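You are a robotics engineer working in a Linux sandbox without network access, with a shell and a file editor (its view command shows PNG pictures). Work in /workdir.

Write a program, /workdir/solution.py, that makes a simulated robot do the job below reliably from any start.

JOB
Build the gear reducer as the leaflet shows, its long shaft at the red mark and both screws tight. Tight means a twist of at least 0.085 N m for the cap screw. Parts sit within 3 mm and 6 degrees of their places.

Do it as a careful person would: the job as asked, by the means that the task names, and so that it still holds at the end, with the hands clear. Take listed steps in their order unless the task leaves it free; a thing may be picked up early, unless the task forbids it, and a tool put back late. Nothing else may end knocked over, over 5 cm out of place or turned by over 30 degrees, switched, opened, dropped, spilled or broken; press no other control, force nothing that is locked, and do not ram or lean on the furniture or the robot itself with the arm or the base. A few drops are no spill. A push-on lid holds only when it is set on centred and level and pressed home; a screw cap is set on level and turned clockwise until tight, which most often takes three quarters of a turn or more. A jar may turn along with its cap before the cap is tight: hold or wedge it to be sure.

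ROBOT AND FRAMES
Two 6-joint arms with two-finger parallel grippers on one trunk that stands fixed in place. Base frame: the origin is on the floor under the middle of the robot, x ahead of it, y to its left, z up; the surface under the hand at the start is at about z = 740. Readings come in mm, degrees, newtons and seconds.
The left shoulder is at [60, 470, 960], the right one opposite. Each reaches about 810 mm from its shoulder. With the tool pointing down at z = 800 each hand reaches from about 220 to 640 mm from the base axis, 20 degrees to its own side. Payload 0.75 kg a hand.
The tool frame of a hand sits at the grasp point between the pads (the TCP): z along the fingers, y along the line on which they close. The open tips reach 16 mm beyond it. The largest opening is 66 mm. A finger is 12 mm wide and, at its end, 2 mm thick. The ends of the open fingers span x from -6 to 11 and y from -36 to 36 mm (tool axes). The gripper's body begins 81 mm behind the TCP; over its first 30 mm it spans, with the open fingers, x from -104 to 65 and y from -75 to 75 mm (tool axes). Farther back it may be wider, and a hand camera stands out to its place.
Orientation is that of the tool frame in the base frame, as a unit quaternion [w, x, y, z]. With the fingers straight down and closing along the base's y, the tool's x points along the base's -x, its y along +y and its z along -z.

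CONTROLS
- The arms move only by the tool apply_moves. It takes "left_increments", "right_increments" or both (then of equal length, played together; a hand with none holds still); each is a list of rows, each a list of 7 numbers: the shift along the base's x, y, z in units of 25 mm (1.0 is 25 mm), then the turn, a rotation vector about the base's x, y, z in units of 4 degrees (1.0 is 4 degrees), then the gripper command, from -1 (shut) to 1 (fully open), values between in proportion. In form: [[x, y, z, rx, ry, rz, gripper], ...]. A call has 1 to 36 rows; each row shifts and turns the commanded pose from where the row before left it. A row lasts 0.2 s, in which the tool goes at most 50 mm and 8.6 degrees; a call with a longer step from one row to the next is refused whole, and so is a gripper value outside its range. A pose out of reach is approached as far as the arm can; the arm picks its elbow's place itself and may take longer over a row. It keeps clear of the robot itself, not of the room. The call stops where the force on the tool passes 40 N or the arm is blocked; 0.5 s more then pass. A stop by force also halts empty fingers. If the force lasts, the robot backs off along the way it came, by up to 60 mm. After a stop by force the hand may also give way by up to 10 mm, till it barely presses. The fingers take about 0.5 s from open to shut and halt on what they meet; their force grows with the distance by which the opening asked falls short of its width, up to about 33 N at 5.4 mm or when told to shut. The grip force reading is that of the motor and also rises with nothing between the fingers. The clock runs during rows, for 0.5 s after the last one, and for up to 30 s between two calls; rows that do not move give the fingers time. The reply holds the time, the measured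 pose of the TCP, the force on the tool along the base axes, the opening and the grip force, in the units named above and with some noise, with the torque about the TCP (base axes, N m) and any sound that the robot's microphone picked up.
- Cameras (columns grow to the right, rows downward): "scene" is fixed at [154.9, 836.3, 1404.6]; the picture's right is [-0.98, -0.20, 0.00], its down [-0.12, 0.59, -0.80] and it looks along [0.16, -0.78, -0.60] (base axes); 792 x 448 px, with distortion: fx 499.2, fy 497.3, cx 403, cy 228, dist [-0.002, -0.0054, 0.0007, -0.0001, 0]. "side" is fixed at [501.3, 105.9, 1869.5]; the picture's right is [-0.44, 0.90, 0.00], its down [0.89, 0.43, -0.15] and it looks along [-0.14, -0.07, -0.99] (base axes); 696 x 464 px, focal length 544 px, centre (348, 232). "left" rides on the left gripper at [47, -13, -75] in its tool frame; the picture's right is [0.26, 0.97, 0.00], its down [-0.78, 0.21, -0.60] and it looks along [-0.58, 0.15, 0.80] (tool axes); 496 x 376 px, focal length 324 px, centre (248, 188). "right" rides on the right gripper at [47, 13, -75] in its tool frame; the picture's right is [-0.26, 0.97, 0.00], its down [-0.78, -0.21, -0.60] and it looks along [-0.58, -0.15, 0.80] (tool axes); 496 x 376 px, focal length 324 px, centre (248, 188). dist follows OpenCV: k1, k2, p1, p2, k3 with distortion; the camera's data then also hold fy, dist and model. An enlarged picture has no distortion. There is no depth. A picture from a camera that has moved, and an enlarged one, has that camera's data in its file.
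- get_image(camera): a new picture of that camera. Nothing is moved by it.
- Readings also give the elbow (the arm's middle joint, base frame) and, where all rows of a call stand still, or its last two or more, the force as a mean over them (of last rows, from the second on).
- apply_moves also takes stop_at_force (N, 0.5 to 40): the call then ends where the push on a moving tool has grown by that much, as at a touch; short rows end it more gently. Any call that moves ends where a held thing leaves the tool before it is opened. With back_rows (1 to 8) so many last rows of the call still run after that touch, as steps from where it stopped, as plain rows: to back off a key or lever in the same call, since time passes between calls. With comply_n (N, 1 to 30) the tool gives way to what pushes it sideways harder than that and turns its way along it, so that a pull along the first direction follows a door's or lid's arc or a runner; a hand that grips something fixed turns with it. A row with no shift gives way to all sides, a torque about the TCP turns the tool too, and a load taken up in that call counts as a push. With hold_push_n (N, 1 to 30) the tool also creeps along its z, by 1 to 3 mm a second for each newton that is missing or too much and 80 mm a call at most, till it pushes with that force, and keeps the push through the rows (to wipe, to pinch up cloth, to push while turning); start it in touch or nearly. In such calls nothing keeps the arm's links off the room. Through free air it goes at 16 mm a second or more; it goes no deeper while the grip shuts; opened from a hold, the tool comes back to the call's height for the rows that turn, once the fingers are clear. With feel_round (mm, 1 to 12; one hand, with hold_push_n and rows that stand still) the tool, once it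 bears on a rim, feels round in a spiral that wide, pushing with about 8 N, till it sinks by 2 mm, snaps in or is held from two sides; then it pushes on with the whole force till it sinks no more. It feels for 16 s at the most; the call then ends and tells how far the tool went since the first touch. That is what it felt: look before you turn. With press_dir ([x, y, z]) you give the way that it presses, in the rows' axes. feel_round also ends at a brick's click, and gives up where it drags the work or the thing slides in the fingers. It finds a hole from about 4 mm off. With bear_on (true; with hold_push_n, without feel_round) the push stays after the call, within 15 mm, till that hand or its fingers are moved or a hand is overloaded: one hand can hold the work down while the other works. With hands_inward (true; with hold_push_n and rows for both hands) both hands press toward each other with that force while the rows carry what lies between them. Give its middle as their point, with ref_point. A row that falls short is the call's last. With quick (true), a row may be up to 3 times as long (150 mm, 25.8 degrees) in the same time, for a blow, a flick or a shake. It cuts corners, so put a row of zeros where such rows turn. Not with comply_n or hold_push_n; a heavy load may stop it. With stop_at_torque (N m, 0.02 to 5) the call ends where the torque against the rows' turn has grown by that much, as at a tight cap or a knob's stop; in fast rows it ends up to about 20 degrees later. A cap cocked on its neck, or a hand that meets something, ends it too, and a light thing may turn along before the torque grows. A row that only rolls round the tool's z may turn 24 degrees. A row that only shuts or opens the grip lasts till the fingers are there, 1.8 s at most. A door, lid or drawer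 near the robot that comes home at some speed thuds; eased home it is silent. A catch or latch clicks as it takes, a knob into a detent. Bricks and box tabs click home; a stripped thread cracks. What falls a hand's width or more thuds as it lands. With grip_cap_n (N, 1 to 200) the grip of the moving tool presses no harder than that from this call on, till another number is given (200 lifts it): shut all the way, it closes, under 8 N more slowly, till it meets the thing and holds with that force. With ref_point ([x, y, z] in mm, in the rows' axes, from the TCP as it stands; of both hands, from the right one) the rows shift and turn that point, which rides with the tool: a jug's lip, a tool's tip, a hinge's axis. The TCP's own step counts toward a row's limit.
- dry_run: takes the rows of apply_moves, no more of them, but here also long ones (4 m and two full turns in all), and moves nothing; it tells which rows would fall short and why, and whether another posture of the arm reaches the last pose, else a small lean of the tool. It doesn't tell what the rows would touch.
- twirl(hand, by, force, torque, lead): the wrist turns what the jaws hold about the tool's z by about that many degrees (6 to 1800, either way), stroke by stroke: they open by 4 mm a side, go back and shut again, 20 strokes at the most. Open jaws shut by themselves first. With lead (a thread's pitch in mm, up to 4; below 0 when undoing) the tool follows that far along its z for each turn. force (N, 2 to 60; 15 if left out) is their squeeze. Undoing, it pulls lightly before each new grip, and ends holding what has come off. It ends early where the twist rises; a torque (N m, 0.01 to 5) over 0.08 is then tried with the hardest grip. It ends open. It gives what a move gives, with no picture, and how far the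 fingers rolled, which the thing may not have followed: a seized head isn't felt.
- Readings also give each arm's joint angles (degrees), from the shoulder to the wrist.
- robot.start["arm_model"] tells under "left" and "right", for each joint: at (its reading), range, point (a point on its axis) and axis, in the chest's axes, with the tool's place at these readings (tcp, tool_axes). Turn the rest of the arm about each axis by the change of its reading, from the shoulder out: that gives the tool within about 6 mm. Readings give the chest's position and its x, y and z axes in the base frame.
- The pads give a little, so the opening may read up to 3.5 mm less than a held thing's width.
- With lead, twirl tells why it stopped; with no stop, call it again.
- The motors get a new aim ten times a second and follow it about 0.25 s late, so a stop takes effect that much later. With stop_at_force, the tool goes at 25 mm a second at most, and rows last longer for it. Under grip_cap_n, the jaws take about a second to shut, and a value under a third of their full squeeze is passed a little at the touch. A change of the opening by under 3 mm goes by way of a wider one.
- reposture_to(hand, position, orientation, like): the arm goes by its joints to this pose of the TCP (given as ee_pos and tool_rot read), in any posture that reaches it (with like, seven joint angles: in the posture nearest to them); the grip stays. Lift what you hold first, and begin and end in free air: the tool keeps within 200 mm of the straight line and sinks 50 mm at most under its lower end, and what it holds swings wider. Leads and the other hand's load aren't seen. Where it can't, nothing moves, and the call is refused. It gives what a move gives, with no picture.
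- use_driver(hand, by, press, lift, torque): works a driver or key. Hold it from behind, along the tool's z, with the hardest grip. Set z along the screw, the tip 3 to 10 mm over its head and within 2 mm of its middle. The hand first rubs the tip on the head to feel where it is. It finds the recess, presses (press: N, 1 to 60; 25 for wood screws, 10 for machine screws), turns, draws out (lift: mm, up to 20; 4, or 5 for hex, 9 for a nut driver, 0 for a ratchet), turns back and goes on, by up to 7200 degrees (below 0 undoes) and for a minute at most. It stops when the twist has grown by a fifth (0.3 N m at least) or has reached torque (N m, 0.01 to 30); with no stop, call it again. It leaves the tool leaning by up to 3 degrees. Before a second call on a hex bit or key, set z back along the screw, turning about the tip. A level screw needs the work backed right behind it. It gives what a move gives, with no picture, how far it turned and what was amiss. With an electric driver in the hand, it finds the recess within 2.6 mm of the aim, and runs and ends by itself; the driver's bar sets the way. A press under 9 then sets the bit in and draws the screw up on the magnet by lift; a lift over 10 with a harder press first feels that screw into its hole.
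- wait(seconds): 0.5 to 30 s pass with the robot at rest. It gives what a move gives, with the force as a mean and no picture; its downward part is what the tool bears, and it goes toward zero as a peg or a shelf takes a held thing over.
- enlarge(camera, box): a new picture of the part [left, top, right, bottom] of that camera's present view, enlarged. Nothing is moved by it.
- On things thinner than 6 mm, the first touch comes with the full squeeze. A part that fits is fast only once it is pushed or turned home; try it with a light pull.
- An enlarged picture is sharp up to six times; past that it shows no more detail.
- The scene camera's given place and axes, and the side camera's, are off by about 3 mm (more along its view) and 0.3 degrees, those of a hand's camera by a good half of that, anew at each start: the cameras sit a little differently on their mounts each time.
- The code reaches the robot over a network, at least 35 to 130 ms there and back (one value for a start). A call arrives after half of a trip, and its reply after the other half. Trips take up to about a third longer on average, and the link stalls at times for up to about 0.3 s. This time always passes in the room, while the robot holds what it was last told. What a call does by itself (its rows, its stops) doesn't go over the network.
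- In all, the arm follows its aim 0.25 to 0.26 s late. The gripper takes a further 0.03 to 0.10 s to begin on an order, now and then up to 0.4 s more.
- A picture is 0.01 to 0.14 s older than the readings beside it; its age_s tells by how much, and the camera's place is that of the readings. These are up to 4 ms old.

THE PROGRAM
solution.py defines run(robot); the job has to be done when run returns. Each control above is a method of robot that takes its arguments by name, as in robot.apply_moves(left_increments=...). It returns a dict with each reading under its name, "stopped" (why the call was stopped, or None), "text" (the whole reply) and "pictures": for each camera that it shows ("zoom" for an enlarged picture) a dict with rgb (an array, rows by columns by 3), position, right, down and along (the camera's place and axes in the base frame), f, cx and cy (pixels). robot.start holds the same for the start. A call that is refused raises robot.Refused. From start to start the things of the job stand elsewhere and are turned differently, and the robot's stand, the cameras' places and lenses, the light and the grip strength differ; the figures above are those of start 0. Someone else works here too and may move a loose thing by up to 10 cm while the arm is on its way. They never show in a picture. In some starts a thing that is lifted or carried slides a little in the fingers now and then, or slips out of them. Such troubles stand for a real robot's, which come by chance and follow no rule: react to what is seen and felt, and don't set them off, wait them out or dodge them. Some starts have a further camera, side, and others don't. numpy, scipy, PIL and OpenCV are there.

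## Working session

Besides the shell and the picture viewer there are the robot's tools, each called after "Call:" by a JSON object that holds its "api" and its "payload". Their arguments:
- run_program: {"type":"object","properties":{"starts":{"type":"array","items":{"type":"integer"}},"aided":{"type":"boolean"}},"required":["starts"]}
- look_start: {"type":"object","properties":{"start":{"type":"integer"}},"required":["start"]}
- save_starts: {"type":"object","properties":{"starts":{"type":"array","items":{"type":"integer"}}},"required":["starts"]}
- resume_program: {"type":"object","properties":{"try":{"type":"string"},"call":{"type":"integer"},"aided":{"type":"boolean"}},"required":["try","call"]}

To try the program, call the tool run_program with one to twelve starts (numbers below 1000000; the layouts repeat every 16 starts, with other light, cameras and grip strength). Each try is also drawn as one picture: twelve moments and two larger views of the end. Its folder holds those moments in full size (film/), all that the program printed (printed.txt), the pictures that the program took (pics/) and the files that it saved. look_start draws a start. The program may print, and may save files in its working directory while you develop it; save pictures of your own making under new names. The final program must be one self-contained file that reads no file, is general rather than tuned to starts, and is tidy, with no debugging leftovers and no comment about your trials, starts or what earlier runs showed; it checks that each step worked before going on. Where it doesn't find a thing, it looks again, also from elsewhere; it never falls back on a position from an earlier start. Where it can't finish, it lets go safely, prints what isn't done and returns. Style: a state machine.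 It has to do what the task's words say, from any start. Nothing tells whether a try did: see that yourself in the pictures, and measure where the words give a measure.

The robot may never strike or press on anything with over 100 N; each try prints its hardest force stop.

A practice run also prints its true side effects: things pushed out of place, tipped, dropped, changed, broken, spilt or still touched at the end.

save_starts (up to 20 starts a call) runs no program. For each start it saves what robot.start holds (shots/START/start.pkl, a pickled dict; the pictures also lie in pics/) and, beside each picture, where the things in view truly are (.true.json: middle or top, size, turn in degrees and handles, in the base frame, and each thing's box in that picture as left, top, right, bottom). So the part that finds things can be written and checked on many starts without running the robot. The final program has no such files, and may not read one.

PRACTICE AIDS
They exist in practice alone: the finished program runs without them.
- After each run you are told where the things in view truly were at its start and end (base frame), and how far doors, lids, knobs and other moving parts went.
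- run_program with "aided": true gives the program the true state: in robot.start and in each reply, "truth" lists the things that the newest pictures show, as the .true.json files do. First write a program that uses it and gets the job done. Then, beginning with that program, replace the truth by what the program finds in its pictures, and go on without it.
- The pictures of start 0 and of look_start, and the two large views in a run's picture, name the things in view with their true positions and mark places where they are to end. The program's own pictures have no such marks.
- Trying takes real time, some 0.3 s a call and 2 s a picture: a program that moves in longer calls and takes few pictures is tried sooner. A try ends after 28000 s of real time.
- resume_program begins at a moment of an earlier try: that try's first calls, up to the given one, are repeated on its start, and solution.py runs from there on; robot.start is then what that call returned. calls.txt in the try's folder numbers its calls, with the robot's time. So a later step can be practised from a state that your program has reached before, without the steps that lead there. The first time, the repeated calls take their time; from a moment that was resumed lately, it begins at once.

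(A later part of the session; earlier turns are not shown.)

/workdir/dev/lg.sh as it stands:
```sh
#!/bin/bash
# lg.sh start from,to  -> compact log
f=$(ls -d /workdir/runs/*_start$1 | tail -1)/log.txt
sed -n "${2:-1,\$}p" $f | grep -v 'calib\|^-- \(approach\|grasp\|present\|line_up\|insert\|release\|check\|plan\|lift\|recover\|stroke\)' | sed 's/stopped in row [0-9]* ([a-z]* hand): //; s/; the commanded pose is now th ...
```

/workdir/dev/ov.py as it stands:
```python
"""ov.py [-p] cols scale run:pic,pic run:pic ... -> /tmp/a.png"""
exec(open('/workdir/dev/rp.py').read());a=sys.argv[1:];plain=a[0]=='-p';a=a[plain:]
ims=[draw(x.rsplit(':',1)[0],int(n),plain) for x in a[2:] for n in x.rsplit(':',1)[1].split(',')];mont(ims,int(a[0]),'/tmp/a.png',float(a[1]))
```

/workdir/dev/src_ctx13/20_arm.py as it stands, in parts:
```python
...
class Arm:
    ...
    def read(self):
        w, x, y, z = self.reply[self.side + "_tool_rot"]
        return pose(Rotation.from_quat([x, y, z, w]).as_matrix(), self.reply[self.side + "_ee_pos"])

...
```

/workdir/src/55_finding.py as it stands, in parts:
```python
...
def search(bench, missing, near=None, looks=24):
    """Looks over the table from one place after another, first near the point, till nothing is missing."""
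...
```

```bash
cd /workdir; dev/lg.sh 225 136,400 200
```

```text
corner 0 [0.2 -0.2 0.1 0.8 -2.1 1.2] [-9.7 9.1 3.2]
held 0.97 77 [-0.3 0.2 0.2 0.5 -0.1 0.1] 35.7 p209
cornered 13.29 2.43 [0.6 0 0 1.4 -0.3 0 ] [-5.9 4.5 8.1]
held 0.95 75 [0 -0.3 0.1 0 0 0 ] 35.7 p211
inserted [-0.1 0.2 0 1.1 -0.2 0.1]
seated 0.93 63 | 0.99 84 [0 -0.1 -0.4 -0.8 0.3 0 ] | 0.99 84 [0 -0.1 -0.4 -0.8 0.3 0 ] p215 [([566, 89, 765], 0, 0)]
===== leg bearing left 11 pitch 40 60 [553.9 505.6 739.9] False
inspect bearing 0.64 69 [0.1 0 0 -0.1 -1.2 1.7] 0 p217 [([549, 500, 746], -101, 0)]
grasp [0.1 -0.2 0 0 0.4 0 ] 25.1
held 0.7 72 [-0.6 0.1 0 0 0.3 1.3] 25.1 p224
base 0.84 146 [-0.2 -0.1 0.3 0.5 1.6 0.1] p225
part blue housing 0.94 74 [-60.7 -0.8 36.7] 89.52 was [-60.3 -0.1] 90 p226
held 0.74 76 [-0.1 0.2 0 -0.1 -0.1 0.1] 25.1 p228
base 0.85 89 [-0.2 -0.2 0.3 0.3 0 0.1] p229
part blue housing 0.83 45 [-60.3 -0.4 37.1] 89.42 was [-60.2 -0.2] 90 p230
dip 0 8.85 [0 0] [-0.1 0 0.2 0.9 -0.4 12.7] [0 -0.2 -0.2 0.5 1.3 4.3] [-1.6 1.6 1.3]
held 0.7 72 [0.1 -0.2 0 0 0.1 -0.1] 25.1 p236
inserted [-0.3 -0.3 -0.2 0.6 1.2 4.2]
seated 0.9 109 | 0.81 87 [0.2 0 0 -0.9 -1.2 0.6] | 0.81 87 [0 0.2 0 -1 -1.5 0.7] p240 [([564, -30, 774], 163, 0)]
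===== leg bearing left 5.25 pitch 30 270 [373.2 221.7 739.9] False
inspect bearing 0.69 75 [0 0 0 -1.3 -0.3 0.7] 0 p242 [([367, 218, 746], -102, 0)]
grasp [-0.1 0.1 -0.3 0.3 0.1 -0.1] 25.1
held 0.68 69 [0.1 0.1 0 0.1 -2 0.3] 25.1 p249
base 0.86 315 [-0.2 0 -0.4 0.4 -0.2 -0.3] p250
part green housing 1 99 [0.2 -0.2 34.2] 89.88 was [0.2 -0.2] 90 p251
held 0.68 69 [0 0 0 0 0.1 0 ] 25.1 p253
base 0.83 125 [0 -0.1 -0.4 -0.4 -0.8 0.1] p254
part green housing 0.68 40 [0.6 0.8 35 ] 88.56 was [0.2 -0.2] 90 p255
dip 0 5.75 [0 0] [0.2 0.1 0.1 -0.5 -0.1 8.9] [-0.2 -0.4 0.1 0.9 -0.3 2.5] [0.7 -0.6 2.4]
held 0.67 68 [-0.1 0.2 0 0 0 0 ] 25.1 p259
inserted [-0.4 -0.3 0.1 0.9 -0.4 2.4]
seated 0.85 112 | 0.6 65 [0.3 0.1 0 -0.2 1.6 0.4] | 0.6 65 [0.4 0.1 0 -0.2 1.8 0.5] p263 [([565, 29, 774], -52, 0)]
===== leg bearing left 10.6 pitch 30 340 [600.3 403.9 739.9] False
inspect bearing 0.69 74 [0 -0.1 0 -7.2 -1.3 8.8] 0 p265 [([588, 399, 754], 70, 0)]
!!!! 'the bearing has moved'
===== leg bearing left 4.1 pitch 20 350 [593.1 402.6 745.9] False
inspect bearing 0.79 85 [0 -0.1 0 0.6 0 3.3] 0 p267 [([588, 399, 754], 70, 0)]
grasp [0.3 0.1 0.1 0.2 0 0.2] 25.3
held 0.72 73 [0 -0.3 0 0.8 -0.1 3.5] 25.3 p276
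base 0.83 463 [-0.2 0 0.1 -0.3 -1 -0.3] p277
part blue housing 0.98 104 [59.6 -0.6 37.2] 90.14 was [59.9 -0.3] 90 p278
held 0.71 73 [0.3 -0.1 0 0.1 0 -0.1] 25.3 p280
base 0.65 113 [-0.3 0 0 0.1 0.8 0.8] p281
part blue housing 0.91 63 [59.8 -1.1 37 ] 90.12 was [59.8 -0.3] 90 p282
dip 0 8.85 [0 0] [0.1 0.1 0.1 -0.5 -0.3 10.5] [-0.3 -0.3 -0.2 0.8 -0.6 8.4] [1.2 0.2 5.1]
dip 1 8.85 [0 0.9] [-0.1 -0.3 -0.1 0.4 0.3 14.9] [-0.3 -0.4 -0.1 1.4 -0.6 9.3] [-0.4 0.7 0.6]
held 0.7 72 [-0.1 -0.3 0 0 0 0 ] 25.3 p292
dip 2 8.85 [-0.7 0.9] [0.3 0.2 0 -1.3 2 12.9] [-0.2 -0.1 -0.1 -0.4 0.5 6.5] [-1.6 1.1 3.8]
held 0.7 72 [0 0 0 0 0 0] 25.3 p295
inserted [-0.3 -0.1 -0.1 -0.4 0.5 6.5]
seated 0.81 124 | 0.81 88 [0.2 -0.3 0 -0.7 -0.3 0.9] | 0.81 88 [0 -0.6 0 -0.7 -0.4 1 ] p299 [([565, 88, 774], 60, 0)]
===== leg long shaft left 8.17 pitch 15 60 [626.2 326.4 745.9] [475 25]
inspect long shaft 0.82 76 [-0.3 0 -1.1 -1.8 -0.9 2.2] -67.05 p301 [([620, 324, 795], -96, 0)]
grasp [-0.1 0 0.6 0.1 -0.3 -1 ] 11.0
-- set_down l long shaft t 467.9 call 305
held 0.68 76 [-0.3 0.3 0.7 0.4 1.2 0.5] 11 p308
held 0.64 48 [-5 2.6 2.6 -0.9 -2.8 -19.7] 8.8 p311
touch 6 [-0.8 1.1 2.9] [2.2 -2.3 -3 ]
touch 4.7 [0.4 1 2.6] [4.8 -5.5 -1.2]
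touch 3.4 [-0.2 1.3 2.9] [-2.2 1.1 1.7]
touch 2.1 [1.1 0 2.7] [-5.2 4.7 1.6]
touch 0.8 [2.4 -1.3 2.8] [-1.4 0.4 6.5]
stood [0.7 -0.3 0.3 0.9 3.8 2.8]
inspect long shaft 0.65 44 [-0.4 -0.1 -2.4 -0.1 -1.8 1.6] -112.09 p321 [([471, 20, 789], -142, 0)]
===== leg long shaft right 4.35 pitch 30 180 [477 23.6 739.9] False
inspect long shaft 0.77 51 [0 -0.1 0 0.1 -0.6 1.1] -112.05 p324 [([471, 20, 789], -142, 0)]
grasp [-0.1 -0.1 0.3 -0.9 0.1 -0.1] 10.8
held 0.8 71 [1.5 0.8 1.8 1.5 0 1.1] 10.8 p332
base 0.76 445 [-0.2 0.1 0 0.4 1.1 -1.1] p333
part bearing 0.77 83 [-59.6 1.1 41 ] 169.75 was [-59.8 0.2] 169.75 p334
held 0.73 66 [0.1 0.8 -1.1 1 -0.2 0.7] 10.8 p336
base 0.68 237 [-0.2 0.2 0.1 -0.5 -1.4 0.1] p337
part bearing 0 0 [-59.9 0.3 40.4] 169.75 was [-59.9 0.3] 169.75 p338
dip 0 16 [0 0] [0.4 0 -0.1 0.4 1.1 19.4] [-0.3 0.2 0 -0.1 -1.8 8 ] [-4.9 -4.4 0.9]
down [-0.1 -0.1 0.1 0.6 -0.6 1.9] [-0.2 -0.9 2.2]
held 0.7 60 [0.3 2.1 0.9 0.2 -0.1 0.8] 10.8 p345
inserted [1 -1.9 1 2.1 0.3 2.7]
seated 0.86 50 | 0.81 57 [0 -2.6 -4.4 3.7 -0.2 1.6] | 0.87 59 [0 -3.4 -4.9 5 -0.3 1.7] p349 [([565, -30, 813], -171, 0)]
===== leg short shaft left 3.87 pitch 30 60 [619.9 266.7 745.9] False
inspect short shaft 0.53 32 [0 0 -3.9 -1.5 2.4 -1.1] -69.9 p352 [([612, 265, 786], -96, 0)]
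grasp [0.1 -0.2 0.1 0.2 0 -1.1] 10.9
held 0.65 49 [0.3 -0.5 5.5 -1.9 -3 0.9] 10.9 p359
base 0.78 412 [-0.3 0.1 0.2 -0.3 -1.2 -0.9] p360
part bearing 0.7 76 [0.5 1.6 41.4] -39.86 was [0.2 0.3] -39.86 p361
held 0.59 44 [-0.4 0.1 -6 -0.1 -0.2 0.1] 10.9 p363
base 0.74 101 [0.3 0.4 -0.4 1.1 -0.1 1.8] p364
part bearing 0 0 [0.1 0.3 40.4] -39.86 was [0.1 0.3] -39.86 p365
dip 0 16 [0 0] [0 -0.1 -0.1 0.5 0.5 17.5] [-0.1 -0.1 0.1 -0.4 -0.6 9.8] [-2.4 1.7 -0.2]
down [-0.4 -0.2 0 0.5 -1.6 2.6] [0.8 -1 1.1]
down [-0.2 -0.1 0 0 -0.8 -0.2] [-5.2 4.6 1.9]
held 0.66 42 [-0.1 0.2 -0.4 0.1 0.3 -0.2] 10.8 p373
inserted [0 0.1 -0.4 0.2 -0.8 -0.4]
seated 0.87 26 | 0.82 31 [-0.4 0 0.6 0.7 -2.4 1.7] | 0.82 31 [-1 0.2 1 0.3 -3.6 2.2] p377 [([564, 30, 804], -129, 0)]
===== leg stepped shaft left 1.87 pitch 20 60 [632.4 386.1 745.9] False
inspect stepped shaft 0.62 44 [0.1 0.1 -0.3 -3.7 -0.1 0 ] -66.29 p379 [([624, 385, 786], -97, 0)]
grasp [0 0.1 0 0.4 -0.3 0.3] 11.0
held 0.62 60 [-1.5 0.4 -1.5 0.4 1.6 -1.4] 11 p387
base 0.78 389 [0 -0.2 0.5 -1.8 -0.1 -0.9] p388
part bearing 0.87 94 [59.8 0.9 41.2] -100.09 was [59.9 0.3] -100.09 p389
held 0.57 55 [0.1 0 -1.4 0 0.1 0.1] 11 p391
base 0.66 205 [0 -0.1 -0.1 0.4 -0.6 0.1] p392
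part bearing 0.63 17 [59.5 0.6 40.5] -100.09 was [59.9 0.3] -100.09 p393
dip 0 16 [0 0] [0 0.2 0.1 -0.7 -0.2 18.9] [-0.3 -0.3 -0.1 0.4 -0.1 12.7] [0.3 -0.4 1.1]
more [-0.1 0 -0.1 0.5 0.4 8.8] [-6.2 4.5 -0.7]
down [-0.2 -0.3 0.1 1.6 0.2 0.2] [1.6 -0.7 -0.4]
held 0.56 48 [1.2 -0.5 0.7 -0.5 -1.4 1.7] 11 p399
inserted [-0.9 -1.4 0.8 1.3 0.3 1.9]
seated 0.5 66 | 0.7 58 [-0.9 0.8 5.4 -1.4 -1.1 0.5] | 0.7 58 [-1 0.8 5.6 -1.4 -1.4 0.6] p403 [([565, 89, 804], -128, 0)]
===== leg small gear right 6.8 pitch 35 40 [521.9 -158.7 739.9] False
inspect small gear 0.86 56 [-0.2 0.2 -0.3 0.4 -0.8 0 ] 32.24 p406 [([514, -163, 751], -58, 0)]
grasp [-0.1 0.2 0.4 0.9 -0.1 0.3] 26.6
held 0.87 58 [-0.7 0.1 0.3 -0.1 -0.5 0.1] 26.6 p415
base 0.84 152 [-0.1 0 -0.1 0.2 -0.4 -0.2] p416
part long shaft 0.67 29 [-59.6 -2.4 122.5] 126.49 was [-59.5 -0.5] 126.53 p417
held 0.87 58 [0.1 0 0.1 0 0 0 ] 26.6 p419
base 0 0 [0 0 0 0 0 0.1] p420
dip 0 79 [0 0] [-0.1 0.3 0 -0.3 0 80 ] [-0.2 0.3 0 -0.1 -0.2 71.2] [-6.1 -5.9 -1.6]
dip 0 62 [0 0] [0 -0.1 0 1 1.1 67.2] [0 0.1 0.2 0.5 0.8 59 ] [-0.1 0.7 1.4]
more [0.2 -0.1 0.1 0.6 0.9 56.7] [1.7 2.2 0.2]
dip 0 45.5 [0 0] [0.3 -0.2 0.2 0.2 1.1 51 ] [0.2 -0.1 0.3 0 0.5 41.8] [1.9 1.8 1.5]
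down [0.1 -0.1 0.1 -0.1 0.2 33.9] [0.4 0.9 0.5]
down [0.2 -0.1 -0.2 0.3 0.1 26.1] [-1.2 -1.5 0.2]
down [0 0.1 0.1 -0.2 -0.3 17.2] [-1.2 -1.1 1 ]
down [0.1 0.1 -0.1 -0.3 0 10.2] [-0.2 -0.3 1.3]
down [0.1 0 0.1 0.1 0.3 3 ] [-0.5 0.1 1.5]
down [0 0.2 -0.1 -0.2 -0.1 -0.2] [-1.2 -1.2 2.7]
held 0.95 55 [0 0.3 0.3 -0.1 0 0 ] 26.6 p437
inserted [0.2 0.4 0.2 -0.3 -0.1 -0.3]
seated 0.75 56 | 0.77 40 [2.4 -0.4 1.8 -1.4 1.1 0.9] | 0.77 40 [2.4 -0.4 1.8 -1.5 1.1 0.9] p441 [([564, -30, 794], -114, 0)]
===== leg large gear right 14.1 pitch 45 60 [371.4 -217.6 739.9] False
inspect large gear 0.85 93 [-0.1 0.2 0 0.8 2.1 0.2] -86.68 p443 [([363, -219, 751], 3, 0)]
grasp [-0.1 0.2 0 0 0.4 0 ] 26.4
held 0.94 91 [-0.2 0 0.3 -0.4 -1.1 0 ] 26.4 p450
base 0.67 116 [-0.1 0 -0.5 3.4 0.1 -0.7] p451
part short shaft 0 0 [1.5 -0.9 105.7] -169.7 was [-0.3 1.9] 170.23 p452
part small gear 0 0 [-59.3 1.3 65 ] -118.64 was [-59.3 1.3] -111.44 p453
held 0.92 89 [-0.1 -0.1 -0.3 0.1 -0.1 0 ] 26.4 p455
base 0 0 [0 0 0 0 0 0.7] p456
dip 0 62 [0 0] [-0.3 0.2 0.5 -0.9 0 62 ] [0.4 -0.1 -0.1 1 0.3 60.1] [1.6 2.1 0.9]
more [0.4 -0.2 -0.2 1.3 0 57.9] [1 -0.3 0 ]
dip 0 45.5 [0 0] [0.4 -0.2 -0.1 1.3 0.3 52.7] [0.5 -0.3 -0.2 1.7 0.5 45.8] [1.3 1.3 0.2]
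swung 8 [0.4 -0.1 -0.4 1.8 0.2 45.3] [6.7 6.2 -2.7]
swung -10 [0.5 -0.1 -0.4 2.8 -0.1 46.3] [-5.1 -6.7 -0.1]
dip 1 45.5 [0 0] [0.2 -0.4 0 2 -0.3 50.1] [0.6 -0.7 -0.1 2.5 1.2 46.5] [0.7 0.3 1.8]
swung 32 [0.2 -0.1 0 1.6 0.6 45.6] [-6.6 -4.7 -0.2]
held 0.93 90 [-0.1 0.1 0.1 -0.1 0 -0.1] 26.4 p472
dip 2 45.5 [0.1 -1.5] [0.6 -0.1 0.1 1.3 -0.7 51.5] [0.4 0.1 0 1.3 -1 43 ] [-0.3 -0.9 0.8]
more [0.3 0 0.1 1.2 -0.9 41.3] [-0.1 0.8 0.6]
dip 0 10.5 [0 1.5] [0.8 -2.8 1.3 8.1 5.9 37.9] [1 -3.6 1.6 9.3 7.8 38.3] [-4.8 -3.1 14.6]
dip 1 10.5 [0 1.5] [0.8 -2.5 1.2 6.4 5.9 37.8] [1.3 -3.8 1.5 9.3 8.4 38.6] [-5.5 -4.6 16.4]
held 0.88 107 [-7.8 4.7 -0.5 -0.3 -0.4 0.2] 26.4 p482
dip 2 10.5 [0 1.5] [1 -3.1 1.3 7.8 7.3 46.3] [0.7 -5.4 2.2 10.6 9.4 46.7] [-2.4 -1.8 19.2]
dip 3 10.5 [0 1.5] [0.7 -4.6 1.5 8.8 8.4 46 ] [1.3 -4.8 1.7 9.1 10.7 46.8] [-5.7 -2.7 20.8]
dip 4 10.5 [0 1.5] [0.3 -4.5 1.8 10.1 6.6 45.9] [0.7 -5.4 2.2 10.8 9.4 46.7] [-1.8 -1.2 18.7]
held 0.89 105 [-8.6 5 0.3 -0.4 -0.3 0 ] 26.4 p492
dip 5 10.5 [0 1.5] [-1.8 -3.9 1.7 9.1 8.2 51.6] [-1.6 -4.6 1.9 10.5 9.1 51.8] [-1.2 0.1 18.4]
dip 6 10.5 [0 1.5] [-2.2 1.2 -0.2 1.4 -1 21.7] [-2.6 0.2 0.4 2.5 0.1 17.2] [-2.6 -3.4 6.9]
dip 7 10.5 [0 1.5] [-2.3 0.4 0.4 0.9 0.9 18.2] [-2.1 -0.2 0.5 1.7 1.8 18.2] [-2 -2.1 5.9]
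held 0.27 35 [1.5 -0.5 1.8 1.8 2.1 0.5] 26.6 p503
dip 8 10.5 [0 1.5] [-1.7 1.1 0.1 3.7 -0.2 25.6] [-1.3 0.8 0.2 3.9 0.5 21.2] [-0.4 -0.3 5.8]
dip 9 10.5 [0 1.5] [-2.2 1.2 -0.4 2.6 -2.7 16.2] [-2.1 1.2 -0.3 1.4 -2.4 10.5] [-1.2 -1.5 2.1]
held 0.27 34 [0.3 -1.4 0.4 1.6 3.5 0.1] 26.5 p510
inserted [-2.1 1.2 -0.3 1.4 -2.4 10.5]
TEXT 512 right hand REACH: row 2 (row 2: the arm can't take that pose from this posture; short by 4 mm and 1 degrees)
seated 0.82 9 | 0.24 10 [0 0.7 5.6 0.9 2.1 1.1] | 0.36 23 [-1.5 -2.8 -1.3 -2.3 -3.8 51.2] p514 [([571, 35, 802], 83, 29)]
seated 0.51 122 | 0.3 41 [-1.2 -0.5 2.6 1.2 -0.9 2.4] | 0.26 37 [2.9 -3.2 -3.9 1.9 2.5 3.6] p516 [([571, 34, 802], 83, 29)]
seated 0.52 84 | 0.31 32 [1 -1.4 -2.1 2.3 0.1 0.5] | 0.3 33 [1.6 1.5 0.5 0.1 1.3 4.5] p518 [([571, 34, 802], 83, 29)]
seated 0.5 119 | 0.28 38 [1.2 0.1 1.7 0.4 2 0.7] | 0.31 44 [1.4 -0.8 -1 2.8 1.4 1 ] p520 [([571, 34, 802], 83, 29)]
part short shaft 0.18 14 [-1.1 0.3 105.2] -103.83 was [-0.3 1.9] -102.98 p521
part small gear 0.92 72 [-62.8 -2 64.9] -121.67 was [-59.3 1.3] -111.44 p522
!!!! Setback("the large gear doesn't sit in its place")
===== leg large gear left 44.93 pitch 25 340 [572.5 32.1 792.6] False
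inspect large gear 0.33 30 [0.2 -0.2 3.8 -2 5.4 1.2] -9.71 p526 [([571, 34, 802], 83, 29)]
inspect large gear 0.32 41 [-0.6 -0.6 1.2 -5.9 -5 0 ] -12.25 p528 [([571, 34, 802], 83, 29)]
!!!! Lost("the large gear isn't where it was")
-- take_stock l large gear t 892.5 call 528
identify large gear 0.43 0.43 0.19 0.19 [602.1 14.1 725.3] -1.08 2.96 p532
identify large gear 0.59 0.59 0.31 0.31 [587.1 37.9 777.4] -2.7 22.27 p533
identify large gear 0.47 0.47 0.28 0.28 [603.8 30.6 742.3] 3.16 4.01 p536
identify large gear 0.63 0.63 0.41 0.41 [589.4 42 783.7] 4.49 33.31 p537
```

```bash
cd /workdir; dev/lg.sh 225 408,508 180; python3 dev/ov.py 3 0.9 026:225:452,455,472,482,503,516
```

```text
stock ['large gear']
===== leg large gear right 15.71 pitch 55 280 [444 -388.4 739.9] False
inspect large gear 0.94 84 [0.2 -0.3 0.1 0.2 -2.2 0.7] -24.53 p597 [([433, -389, 751], -115, 0)]
grasp [0.1 -0.2 0 -0.3 -0.4 0.3] 26.8
held 0.53 67 [2 0.1 -2.1 -2.2 0.5 -0.9] 26.5 p606
base 0.63 45 [-0.5 0.3 -2 0.3 0.1 -0.3] p607
base 0.59 306 [0 0.2 0.4 -2.3 0.8 1.2] p610
part short shaft 0.14 9 [-1.6 3.9 105 ] -94.9 was [-0.3 1.9] -102.98 p611
part small gear 0.79 48 [-59.4 0.1 65 ] -121.88 was [-61.2 -0.9] -121.67 p612
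held 0.53 67 [-0.5 0.2 -1 2.3 0.3 0 ] 26.5 p615
base 0 0 [0 0 0 0 0 -0.4] p616
dip 0 62 [0 0] [0 0.2 -0.4 0.5 -0.5 64.9] [0.1 -0.5 0.3 0.5 1.2 63 ] [1 0.6 3.5]
dip 1 62 [-1.8 -0.6] [0 -0.1 0.1 -1.7 0.1 65.5] [-0.1 -0.5 0.5 -1.7 0.5 59.9] [0.6 0.3 3.1]
more [-0.5 -0.6 0.2 -0.4 -1.4 57.9] [-1.7 -2.8 3.9]
dip 0 45.5 [-1.8 -0.6] [-0.1 -0.4 -0.1 -0.8 -1 49.3] [-0.1 -0.5 0.1 -1.3 -0.8 43.9] [-2.7 -2 4 ]
more [0.1 -0.5 0.3 -0.4 1.4 43.7] [-4 -3.7 4.4]
swung 5 [-0.2 -0.1 -0.1 -1 -0.7 44.1] [3.2 3.5 -2 ]
more [0.5 -0.6 0.2 -0.4 0.3 43.8] [-0.2 -0.3 4.6]
swung -16 [-0.1 0 0.4 -2.1 -1.3 43.9] [-2.8 -5.1 0.8]
more [-0.1 -0.3 0.2 -0.3 -0.1 43.6] [-4 -4.9 4.2]
dip 1 45.5 [0 0] [0 -0.2 0.1 -0.4 0.4 48.8] [0.3 -0.1 0.3 -0.1 0.9 43.5] [-2.4 -4.1 2.5]
more [0.1 -0.7 0.4 0.6 1.1 43.2] [-3.7 -5.3 3.1]
swung 20 [-0.1 -0.2 0 0.6 -0.6 43.6] [4.9 5.7 -2.1]
more [0.5 -0.8 0.2 2 1.4 43.4] [-1.2 -2 3.1]
held 0.75 88 [9.9 3 3.1 -0.1 0.4 0.1] 26.3 p640
!!!! Jam('the large gear has swivelled in the fingers')
-- set_aside r large gear t 1089.7 call 641
!!!! "the large gear can't be seated with this grip"
-- set_down r large gear t 1089.7 call 641
held 0.8 97 [-0.1 -0.1 -2.3 -1.2 -2 -0.2] 26.3 p644
held 0.87 103 [0 0 1.7 1.2 -0.1 0 ] 26.3 p647
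touch 6 [0.6 0.3 8.2] [-3.2 -0.6 1.5]
touch 4.7 [0.7 -0.3 7.2] [-2 -0.6 0.4]
touch 3.4 [0.5 -0.3 5.9] [-4 0 0.8]
touch 2.1 [0.8 0 4.8] [-5.4 -0.9 2 ]
touch 0.8 [1.3 0.3 3.8] [-1.9 0.2 0.4]
touch -0.5 [0.2 -0.1 0.2] [-4.3 -0.3 1.8]
touch -1.8 [1.5 0.1 -0.6] [-4.9 -2 0.9]
touch -3.1 [0.9 -0.3 -2.7] [-1.5 -1.3 3 ]
stood [-0.2 0.1 -0.5 -1 -0.4 -2.7]
inspect large gear 0.84 54 [0.2 -0.1 0.1 1 1.1 0.6] 178.81 p660 [([567, -180, 751], 89, 0)]
===== leg large gear right 14.84 pitch 50 160 [574.9 -176.1 739.9] False
inspect large gear 0.9 93 [-0.2 -0.1 0.4 -2.2 1.2 0.7] 179.17 p662 [([567, -180, 751], 89, 0)]
grasp [-0.2 -0.2 -0.2 -1.4 1 -0.5] 26.8
held 0.94 109 [-0.3 0.1 0 1.5 -0.3 -0.1] 26.8 p672
base 0.22 11 [0.1 0 -0.7 -4.8 -4.5 0.1] p673
base 0.64 326 [0.1 0 0.2 1 0.5 -0.1] p676
part short shaft 0.15 10 [-1.4 2.1 105.1] -125.68 was [-0.3 1.9] -102.98 p677
part small gear 0.54 32 [-60.2 0.1 65.5] -126.68 was [-59.4 0.1] -121.88 p678
held 0.92 109 [-0.1 0 0.2 0.1 -0.1 0 ] 26.8 p681
base 0 0 [0 0 0 0 0 -0.3] p682
dip 0 62 [0 0] [0.1 0.1 -0.1 -0.3 0.1 64.8] [0.3 -0.1 0.2 -0.4 0.7 58.4] [-0.8 -0.7 1.5]
dip 0 45.5 [0 0] [0.1 -0.2 0.1 0.2 0.4 51.3] [0.5 -0.5 0.1 1.1 1.2 44.9] [0.5 0.5 0.7]
swung 8 [0.2 -0.1 0.3 -3.7 4.2 42.7] [4.9 6.6 -1.7]
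more [0.4 -0.5 0.4 1.1 1.5 43.1] [-0.4 -1.2 1 ]
swung -16 [-0.2 -0.1 0.3 1.6 -0.5 44.2] [-5.1 -6 0.3]
more [0.6 -0.5 0.1 2.2 0.9 42.5] [1.7 2.5 3 ]
dip 1 45.5 [0 0] [0.1 -0.3 0.3 0.8 1.1 50.5] [0.3 -0.3 0.2 -0.2 1.3 42.1] [-3.8 -4.3 2 ]
more [0.2 -0.3 0.4 0.3 1.6 42 ] [-4.2 -5.4 1.5]
dip 0 10.5 [0 1.5] [1.6 -1.9 -0.2 9.9 5.1 38.4] [1.9 -2.9 0.2 12.2 5.5 37 ] [3.3 2.3 12.6]
dip 1 10.5 [0 1.5] [1.6 -2 0.1 8.3 4.4 38 ] [2.3 -2.8 0.4 12.2 5.9 36.5] [1.9 -0.6 14.7]
held 0.75 101 [-3.2 -9.4 0.4 0.9 0.9 0.3] 26.7 p704
dip 2 10.5 [0 1.5] [1.1 -2 0.3 9.4 4.2 36.5] [1.3 -2.5 0.3 11.4 5.9 35.6] [2.3 0.4 14 ]
dip 3 10.5 [0 1.5] [1.2 -2 0.5 4.9 8.7 36.4] [1.3 -2.7 1.1 7.1 10.1 35.5] [2.6 3.2 13.5]
dip 4 10.5 [0 1.5] [0.7 -2 0.6 6.3 7.3 36.2] [0.7 -2.9 0.9 7.9 8.5 34.8] [3.3 4.1 13.1]
held 0.33 41 [2.1 1.8 0.8 1 0.1 1.7] 26.5 p714
dip 5 10.5 [0 1.5] [1.2 -1.9 0.7 4.6 9.6 36.3] [1.1 -3.1 0.8 7.2 10.4 35 ] [4.6 5 12.2]
dip 6 10.5 [0 1.5] [0.7 -2 1 4.2 9.8 35.6] [0.9 -2.9 1.1 7.2 10.4 34.7] [2 1.6 12 ]
dip 7 10.5 [0 1.5] [0.9 -2 0.8 3.1 10.2 35.9] [1 -2.7 1.4 5.1 12.3 34.5] [0.5 1 13.9]
held 0.24 28 [1.3 2.2 0.2 -2.1 -0.8 1 ] 26.5 p724
dip 8 10.5 [0 1.5] [1.1 -2.2 0.4 6.5 9.1 35.4] [0.8 -2.9 0.8 8.8 9.7 34.4] [0.1 0 13.3]
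dip 9 10.5 [0 1.5] [1.1 -2.2 0.7 6.2 9.7 35.2] [1.2 -2.7 0.8 7.8 10.8 34.7] [3 2.5 12.5]
held 0.67 37 [-4 -13.3 2.7 -0.8 -1.2 0.5] 26.5 p730
inserted [-4.6 9.9 3.4 4 10.4 35.5]
seated 0 0 | 0 0 [0 0 -3.6 0 0 0 ] | 0.51 38 [-0.6 -3.4 -2.5 -1.4 6.1 38.8] p734 [([557, 22, 794], 87, 35), ([570, 44, 830], 138, 12)]
seated 0.41 106 | 0.23 31 [0.4 -2.3 -2.7 0.5 0.5 -0.5] | 0.34 18 [1.2 -3.8 -6.8 3.7 -1.3 61.5] p736 [([557, 22, 794], 87, 35), ([570, 44, 830], 138, 12)]
seated 0.4 73 | 0.25 27 [-1 1.1 -1 -0.2 -0.5 -0.4] | 0.33 26 [-1.3 -5.4 4.7 -7.4 -6.1 39.5] p738 [([557, 22, 794], 87, 35), ([570, 44, 830], 138, 12)]
seated 0.43 112 | 0.23 33 [0.6 0.2 -3.1 -0.2 -0.2 0.6] | 0.24 34 [1.6 -4.6 -2.4 2.5 0.2 2.6] p740 [([557, 22, 794], 87, 35), ([570, 44, 830], 138, 12)]
part short shaft 0.12 9 [0.4 2.4 105 ] 135.97 was [-0.3 1.9] 133.93 p741
part small gear 0.47 36 [-64.5 -1.5 64.9] -135.17 was [-59.4 0.1] -121.88 p742
!!!! Setback("the large gear doesn't sit in its place")
```

View /tmp/a.png

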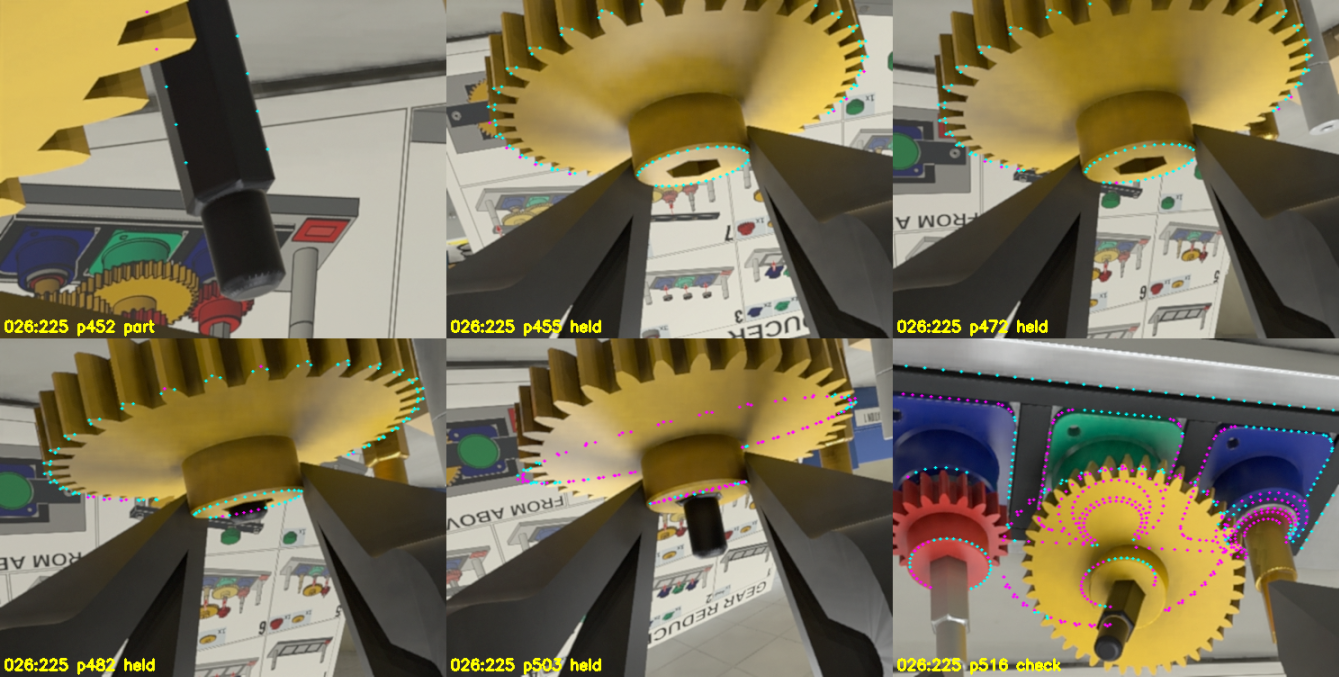

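```bash
cd /workdir; cat > dev/ins.py <<'E'
import sys,glob,re
# usage: ins.py name batch...   one line per insertion: heights reached by each move
name=sys.argv[1]
for b in sys.argv[2:]:
  for d in sorted(glob.glob(f'/workdir/runs/{b}*_start*')):
    try: L=open(d+'/log.txt').read().split('\n')
    except: continue
    cur=None;pitch=''
    for l in L:
        if l.startswith('===== leg'):
            m=re.search(r'leg (.*) (left|right) \S+ pitch (\S+)',l);pitch=m.group(3);nm=m.group(1)
        if l.startswith('-- insert') and name in l: cur=[];lev=None;continue
        if cur is None: continue
        v=re.findall(r'\[([^\]]*)\]',l);w=l.split()
        if not w: continue
        f=lambda s:[float(x) for x in s.split()]
        if w[0]=='dip':
            if w[2]!=lev: cur.append('|%s:'%w[2]);lev=w[2]
            cur.append('%.0f'%f(v[2])[5] if 0 else 'd%.1f'%f(v[2])[5])
        elif w[0] in('more','down'): cur.append(w[0][0].upper()+'%.1f'%f(v[0])[5])
        elif w[0]=='swung': cur.append('s%.1f'%f(v[0])[5])
        elif w[0]=='held':
            x=f(v[0]);t=(x[0]**2+x[1]**2)**.5
            if t>2.5: cur.append('(sw%.0f)'%t)
        elif w[0] in('!!!!',) or l.startswith('-- release'):
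            print(d.split('start')[-1],'p'+pitch[:-2],' '.join(cur)[:330],l[5:40] if w[0]=='!!!!' else '');cur=None
E
python3 dev/ins.py "large gear" 026 025
```

```text
225 p45 |62.0: d60.1 M57.9 |45.5: d45.8 s45.3 s46.3 d46.5 s45.6 d43.0 M41.3 |10.5: d38.3 d38.6 (sw9) d46.7 d46.8 d46.7 (sw10) d51.8 d17.2 d18.2 d21.2 d10.5 
225 p55 |62.0: d63.0 d59.9 M57.9 |45.5: d43.9 M43.7 s44.1 M43.8 s43.9 M43.6 d43.5 M43.2 s43.6 M43.4 (sw10) Jam('the large gear has swivelled i
225 p50 |62.0: d58.4 |45.5: d44.9 s42.7 M43.1 s44.2 M42.5 d42.1 M42.0 |10.5: d37.0 d36.5 (sw10) d35.6 d35.5 d34.8 (sw3) d35.0 d34.7 d34.5 (sw3) d34.4 d34.7 (sw14) 
227 p25  Setback('the right hand met somethi
227 p25 |62.0: d56.4 |45.5: d41.8 |10.5: d9.0 M7.0 D2.4 
227 p10 |40.0: d34.6 |23.5: d19.5 |10.5: d3.6 D0.0 
228 p30 |62.0: d60.7 M60.7 d60.4 M60.7 d60.9 M60.8 d60.9 M60.9 d60.6 M60.6 d60.7 M60.6 d60.7 M60.5 d60.5 M60.5 d60.8 M60.7 d60.8 M60.7 d60.6 M60.6 d60.8 M60.7 Jam('the large gear hangs 61 mm abo
228 p30 |62.0: d56.2 |45.5: d42.5 M38.1 |10.5: d9.0 M1.8 
228 p40 |40.0: d35.6 |23.5: d22.1 M22.0 s19.9 |10.5: d12.3 d7.6 M4.5 D-1.3 
229 p35 |62.0: d59.1 M54.5 |45.5: d44.1 M38.9 |10.5: d8.6 M5.6 D-0.6 
229 p25 |40.0: d35.9 |23.5: d21.3 M20.8 s22.2 M20.9 s21.1 M16.7 |10.5: d9.4 M4.5 D2.3 
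231 p0 |62.0: d55.0 |45.5: d45.6 s45.6 s46.6 d37.8 |10.5: d7.0 D3.0 D3.0 (sw10) D3.2 (sw3) D2.4 
231 p-15 |40.0: d35.1 |23.5: d23.7 s21.0 M16.4 |10.5: d20.7 d15.1 d13.4 d13.0 d12.0 d10.9 d12.0 d11.0 d11.0 d10.3 
233 p-10 |62.0: d56.6 |45.5: d42.3 M39.4 |10.5: d6.9 D-1.2 
233 p-15 |40.0: d35.1 |23.5: d20.3 M15.8 |10.5: d8.4 M7.3 D5.5 D5.4 D7.9 D7.1 
233 p10 |40.0: d35.5 |23.5: d21.7 M15.8 |10.5: d9.0 M5.8 D4.9 (sw6) D5.0 (sw6) D5.2 (sw6) 
234 p0 |62.0: d57.9 |45.5: d43.0 M39.1 |10.5: d7.7 M2.8 D0.6 
234 p15 |40.0: d39.1 d35.1 |23.5: d23.9 s23.9 s21.5 M14.9 |10.5: d6.4 D1.1 
238 p30 |62.0: d56.1 |45.5: d39.0 |10.5: d5.8 D0.2 (sw4) 
238 p35 |40.0: d34.0 |23.5: d21.9 M11.4 |10.5: d9.9 d10.3 d6.5 D4.7 D2.1 
239 p20 |62.0: d60.3 M60.1 d60.4 M60.4 d60.5 M60.2 d60.4 M60.6 d60.2 M60.2 d60.2 M60.3 d60.4 M60.3 d60.4 M60.3 d60.3 M60.4 d60.1 M60.2 d60.2 M60.2 d60.4 M60.5 Jam('the large gear hangs 60 mm abo
239 p20 |62.0: d60.0 M59.9 d59.9 M59.9 d60.1 M60.1 d60.1 M60.2 d60.1 M60.2 d60.4 M60.4 d60.1 M60.0 d60.1 M60.2 d60.2 M54.7 |45.5: d43.6 M40.3 |10.5: d10.3 d7.1 D1.6 
239 p10 |40.0: d34.6 |23.5: d18.8 |10.5: d8.6 M2.4 
192 p15 |62.0: d57.1 |45.5: d42.3 M37.5 |10.5: d9.0 M8.3 d8.5 M7.4 d8.5 M8.2 d8.6 M8.3 d8.2 M7.7 d7.8 M7.8 d7.9 M7.8 d7.8 M7.8 d8.8 M8.3 d7.5 M7.6 
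192 p0 |40.0: d34.8 |23.5: d14.5 |10.5: d4.3 D-0.3 
193 p45 |62.0: d56.5 |45.5: d39.5 |10.5: d8.3 M7.9 d4.9 D0.6 
193 p20 |40.0: d33.2 |23.5: d18.6 |10.5: d10.0 d8.8 M6.6 D1.1 
195 p25 |62.0: d56.5 |45.5: d44.4 M37.3 |10.5: d7.9 M4.5 D0.4 
195 p10 |40.0: d38.5 M28.4 |23.5: d20.3 M19.2 |10.5: d9.3 M5.9 D1.7 
196 p35 |62.0: d57.0 |45.5: d39.9 |10.5: d5.4 D1.9 
196 p40 |40.0: d35.6 |23.5: d22.5 M15.2 |10.5: d9.4 M9.1 d3.9 D-0.6 
197 p35 |62.0: d55.1 |45.5: d37.4 |10.5: d9.9 d6.2 D-0.5 (sw3) 
197 p25 |40.0: d36.4 |23.5: d21.0 M17.5 |10.5: d9.0 M6.1 D-0.9 
199 p0 |62.0: d54.9 |45.5: d42.5 M39.2 |10.5: d8.5 M2.0 (sw3) 
199 p-15 |40.0: d31.5 |23.5: d24.7 s24.7 s24.7 d24.4 s24.5 d24.1 s18.5 |10.5: d7.3 D0.8 
203 p-5 |62.0: d57.7 |45.5: d43.0 M40.2 |10.5: d9.6 d8.5 M8.4 d9.6 d9.4 M8.6 d10.6 (sw6) d8.8 M8.3 d9.1 M8.5 d9.2 M8.6 (sw3) d9.5 d9.8 
203 p-15 |40.0: d36.8 M33.5 |23.5: d20.8 M15.9 |10.5: d7.2 D0.4 
206 p35 |62.0: d57.2 |45.5: d46.5 s39.4 |10.5: d7.4 M3.7 D1.2 
206 p30 |40.0: d38.3 M38.1 d38.2 M38.4 d38.3 M38.2 d38.3 M38.2 d36.5 |23.5: d22.9 s21.5 M18.7 |10.5: d8.6 M7.8 d8.5 M4.8 D2.5 
207 p20 |62.0: d58.7 M53.4 |45.5: d44.9 s41.7 |10.5: d11.6 d11.4 d10.5 d11.3 d11.4 d8.5 M4.8 D3.5 (sw5) D2.5 (sw7) 
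207 p10 |40.0: d32.2 |23.5: d18.8 |10.5: d8.2 M3.3 D-0.5 
217 p-15 |62.0: d56.9 |45.5: d41.8 D32.2 D21.9 D12.3 D4.1 D-1.1 
```

```bash
cd /workdir; for s in 228 239; do f=$(ls -d runs/026*_start$s | tail -1); n=$(grep -n "===== leg large gear" $f/log.txt | head -1 | cut -d: -f1); dev/lg.sh $s $n,$((n+75)) 150 | grep -v '^more' | head -42; done
```

```text
===== leg large gear right 10.82 pitch 10 20 [398.8 -178.4 739.2] [475 -50]
inspect large gear 0.92 99 [0 0.1 0.2 -0.7 0.3 -0.9] 14.48 p524 [([391, -185, 751], -77, 0)]
grasp [0 -0.2 0.4 -0.1 0.6 0.6] 26.8
-- set_down r large gear t 856.2 call 530
held 0.98 84 [0 0 0 -0.6 -0.4 -0.8] 26.8 p533
held 0.98 84 [-0.1 0.1 0 0 0 0 ] 26.8 p536
touch 6 [0.1 0.2 6 ] [0.5 0.4 1.2]
touch 4.7 [-0.3 -0.3 2.5] [-2.2 -2.3 0.8]
touch 3.4 [0.1 -0.1 2.3] [2.5 1.7 -2.9]
touch 2.1 [-1 -0.3 -0.7] [-3.7 -3.4 0 ]
touch 0.8 [0.3 0.1 -1 ] [5.1 4.8 -3.7]
touch -0.5 [-0.2 0.3 -0.4] [2.9 2.8 -2.9]
touch -1.8 [-0.1 -0.1 -0.9] [-0.8 -1.2 3.5]
stood [0.1 0 0 -0.1 0.1 -0.9]
inspect large gear 0.9 99 [0 0.1 -0.1 0.8 0.3 -1.6] 29.89 p548 [([470, -58, 751], -61, 0)]
===== leg large gear left 6.8 pitch 30 280 [475.4 -49.3 739.2] False
inspect large gear 0.83 95 [0.2 0 0 2.1 -0.2 0.4] 29.86 p551 [([470, -58, 751], -61, 0)]
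grasp [0.1 -0.2 0.3 -0.6 0.6 -0.7] 26.8
held 0.97 95 [-0.3 -0.2 0.5 0.3 -0.9 0.7] 26.8 p558
base 0.64 77 [0.2 -0.5 0.4 -4.2 -3.5 3.4] p559
part short shaft 0 0 [-0.4 -0.9 105 ] -59.67 was [-0.4 -0.9] -29.67 p560
part small gear 0 0 [-60.9 -0.6 65 ] 85.26 was [-60.9 -0.6] 92.46 p561
held 0.97 95 [0 0 0 0 -0.1 -0.1] 26.8 p563
base 0 0 [0 0 0 0 0 -2] p564
dip 0 62 [0 0] [-0.2 0 0.2 -0.6 -0.5 64.6] [-0.1 -1 -0.5 1.7 -1 60.7] [0.9 -0.6 5 ]
dip 1 62 [-0.7 2 ] [0.2 -0.1 -0.1 -0.9 2.8 64.5] [-0.3 -0.8 -0.2 0.8 1.9 60.4] [-1.8 3 4.6]
held 0.99 97 [0 0.1 0.1 0 0.1 0.1] 26.8 p576
dip 2 62 [-2.2 0.1] [-0.2 -0.2 -0.1 -1.8 -1.6 65.2] [-0.3 -0.8 -0.3 -0.3 -0.9 60.9] [-1.2 1.8 4.1]
dip 3 62 [1.6 1 ] [0.3 0.2 -0.3 0.5 2 61.6] [-0.1 -0.9 -0.4 3.8 0.6 60.9] [-3.8 3.4 5 ]
dip 4 62 [-2.4 1.2] [0.1 -0.4 0 -1 1 66.4] [-0.5 -0.9 0 -0.2 -0.1 60.6] [-3.4 3 7 ]
held 0.98 97 [-0.1 0 0.1 0 0 0 ] 26.8 p589
dip 5 62 [1.3 -1.3] [0 -0.1 -0.5 1.5 -2.5 63.3] [-0.2 -0.8 -0.3 3.8 -1.8 60.7] [-1.3 1.1 4.4]
dip 6 62 [-3.8 1.1] [-0.5 -0.4 -0.1 -2.7 -1.3 68.2] [-0.3 -0.8 -0.3 -0.9 -0.4 60.7] [0 -1.1 6.3]
dip 7 62 [1.5 0.7] [-0.1 -0.1 0.1 1.2 -0.2 62.8] [-0.3 -1.1 -0.5 4.1 -1.2 60.5] [0.8 -1.2 6.2]
held 0.96 95 [0 0.1 0.2 0 0.1 0.1] 26.8 p602
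dip 8 62 [-3.7 2.6] [0.1 -0.1 -0.4 -3.9 1.8 64.3] [-0.3 -0.9 -0.2 -1.6 1.3 60.8] [-1.7 1 5.3]
dip 9 62 [-0.9 -1.8] [0.1 0.1 -0.1 -1.6 -1.8 63.6] [-0.1 -1 -0.1 1.8 -3 60.8] [-4.1 4.1 5.2]
dip 10 62 [2.7 2 ] [-0.2 -0.1 -0.2 2.7 -0.2 61.4] [-0.3 -0.8 0 5 0.2 60.6] [-4.7 4 4.9]
held 0.99 97 [-0.1 0 0.1 0 -0.1 0 ] 26.8 p615
dip 11 62 [0.9 4.5] [0 0 -0.2 0.8 3.1 67.1] [-0.5 -0.9 -0.3 4.1 1.6 60.8] [1.3 -1.3 5.8]
held 0.98 96 [0 0 0 0 0 0] 26.8 p619
inserted [-0.4 -1.1 -0.1 4.2 1.6 60.7]
===== leg large gear right 5.18 pitch 20 290 [351.5 -276.8 738.9] False
inspect large gear 0.91 105 [0.1 -0.1 0.1 -0.2 -1.1 0.1] 18.06 p564 [([345, -280, 751], -72, 0)]
grasp [0.1 -0.1 -0.3 -0.5 -0.3 -0.3] 27.0
held 0.97 92 [0.2 -0.1 -0.1 -0.4 0.6 0 ] 27 p571
base 0.65 81 [0.4 -0.3 2.9 0.9 -7.4 2.5] p572
part short shaft 0 0 [0.4 -2.2 105 ] -86.44 was [0.4 -2.2] -56.44 p573
part small gear 0 0 [-60.1 0.1 65 ] 35.76 was [-60.1 0.1] 42.96 p574
held 0.95 90 [-0.1 0 0 0 0 0 ] 27 p576
base 0.38 16 [0.1 0.1 0.7 1.1 1.4 0.2] p577
dip 0 62 [0 0] [-0.1 0 0 0.3 0.2 64.5] [0.7 -0.5 0.1 1.6 2.2 60.3] [3.5 2.2 6.5]
dip 1 62 [-1 -1.6] [0 -0.2 -0.1 -1.5 -1.1 63.4] [0.6 -0.3 0.2 -0.4 -0.2 60.4] [-4.6 -5.4 4.6]
held 0.95 90 [0 0 -0.1 0 0 0.1] 27 p588
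dip 2 62 [0.7 -2.2] [0 0.3 -0.1 -1.3 -2.6 64.7] [0.3 -0.2 0.1 1.7 -1.4 60.5] [0.1 -0.1 4.4]
dip 3 62 [-1.4 1 ] [0.1 -0.1 -0.1 -1.4 2 65.7] [0.6 -0.6 0.2 0.1 2.5 60.4] [-0.7 -1.5 4.4]
dip 4 62 [1.9 -1.6] [0.3 -0.1 0.3 1.6 0.1 64.4] [0.4 -0.4 0.4 2.3 -1.1 60.2] [-3.7 -3.5 2.6]
held 0.97 91 [0.1 0 -0.1 0 0 0 ] 27 p601
dip 5 62 [-2.4 -0.2] [-0.2 0 0.2 -2.1 -0.6 64.5] [0.3 -0.1 0.1 -1.8 0.5 60.2] [-3.8 -3.1 3 ]
dip 6 62 [2 1.9] [0.1 0 0.4 1.3 2.7 66.9] [0.4 -0.5 0.1 2.5 2.9 60.4] [-1.9 -0.9 3.4]
dip 7 62 [1.9 -3.2] [0.1 0 0.1 2.4 -2.2 66 ] [0.4 -0.4 0.1 3.1 -2.2 60.4] [-1.8 -2.2 3.4]
held 0.95 89 [-0.2 0 -0.1 0 0 0 ] 27 p614
dip 8 62 [-3.1 0.8] [0.4 -0.2 0.3 -3 2.7 67.1] [0.3 -0.2 0.1 -2.1 2.1 60.3] [-0.7 0.3 3.3]
dip 9 62 [-2.8 -3.3] [-0.1 0.5 0.1 -4.3 -2.7 64.3] [0.1 -0.3 0.3 -1.6 -2.2 60.1] [-5.9 -4.7 3.7]
dip 10 62 [2.9 0 ] [0.1 0 0.3 3.4 0.9 66.2] [0 -0.1 0.1 4.2 1 60.2] [-5.2 -5.5 1.8]
held 0.98 93 [-0.1 -0.1 0 0 0 0 ] 27 p627
dip 11 62 [0.2 -4.5] [-0.1 0.2 0.2 0.2 -4.1 66.4] [0.2 -0.4 0.2 2.1 -3.6 60.4] [-1.5 -1.3 4.3]
held 0.98 93 [0.1 0 0 0 0 0 ] 27 p631
inserted [0 -0.2 0.2 1.4 -4.1 60.4]
!!!! Jam('the large gear hangs 60 mm above its place')
held 0.96 87 [0 0 -3.8 0 0 -0.2] 26.7 p635
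base 0.62 77 [0.4 -0.1 -0.9 0.6 2.3 0.2] p636
part short shaft 0 0 [0.4 -2.2 105 ] -86.44 was [0.4 -2.2] -56.44 p637
part small gear 0 0 [-60.1 0.1 65 ] 35.76 was [-60.1 0.1] 42.96 p638
held 0.96 87 [-0.2 0 0 0 0 0 ] 26.7 p640
base 0.94 17 [-0.1 -0.1 -1.5 -0.6 5.4 -3.4] p641
dip 0 62 [0 0] [-0.4 -0.2 -0.2 0.8 -0.8 64.8] [0.3 -0.7 0.3 2.3 1.9 60 ] [4.8 4.1 7.6]
dip 1 62 [-1.9 -0.1] [0.1 -0.1 -0.1 -1.3 0.2 65.9] [0.3 -0.6 -0.1 -0.2 0.2 59.9] [-4.5 -4 4.4]
held 0.95 86 [0 0 -0.1 0 0 0 ] 26.8 p653
dip 2 62 [-0.9 -2.1] [0 -0.1 0 -1.9 -1 63.9] [0.3 -0.5 0.2 -0.5 -0.8 60.1] [-5.1 -4.5 3.4]
dip 3 62 [-0.5 1.6] [0.1 -0.1 0.1 -1.5 2.6 64.7] [0.5 -0.6 0.2 1.4 2.2 60.1] [0 0.1 6.4]
dip 4 62 [0.6 -2.5] [-0.2 0.2 0.2 -0.3 -3.3 64.7] [0.1 -0.4 0 1.4 -3.3 60.1] [-3.4 -2.2 2.7]
held 0.98 89 [-0.1 0 -0.2 0 0 0.1] 26.8 p666
dip 5 62 [2 -1.9] [-0.1 0.3 -0.2 0.1 -2 63.2] [0.3 0 -0.1 2.1 -0.3 60.4] [-0.9 -1.2 4.1]
```

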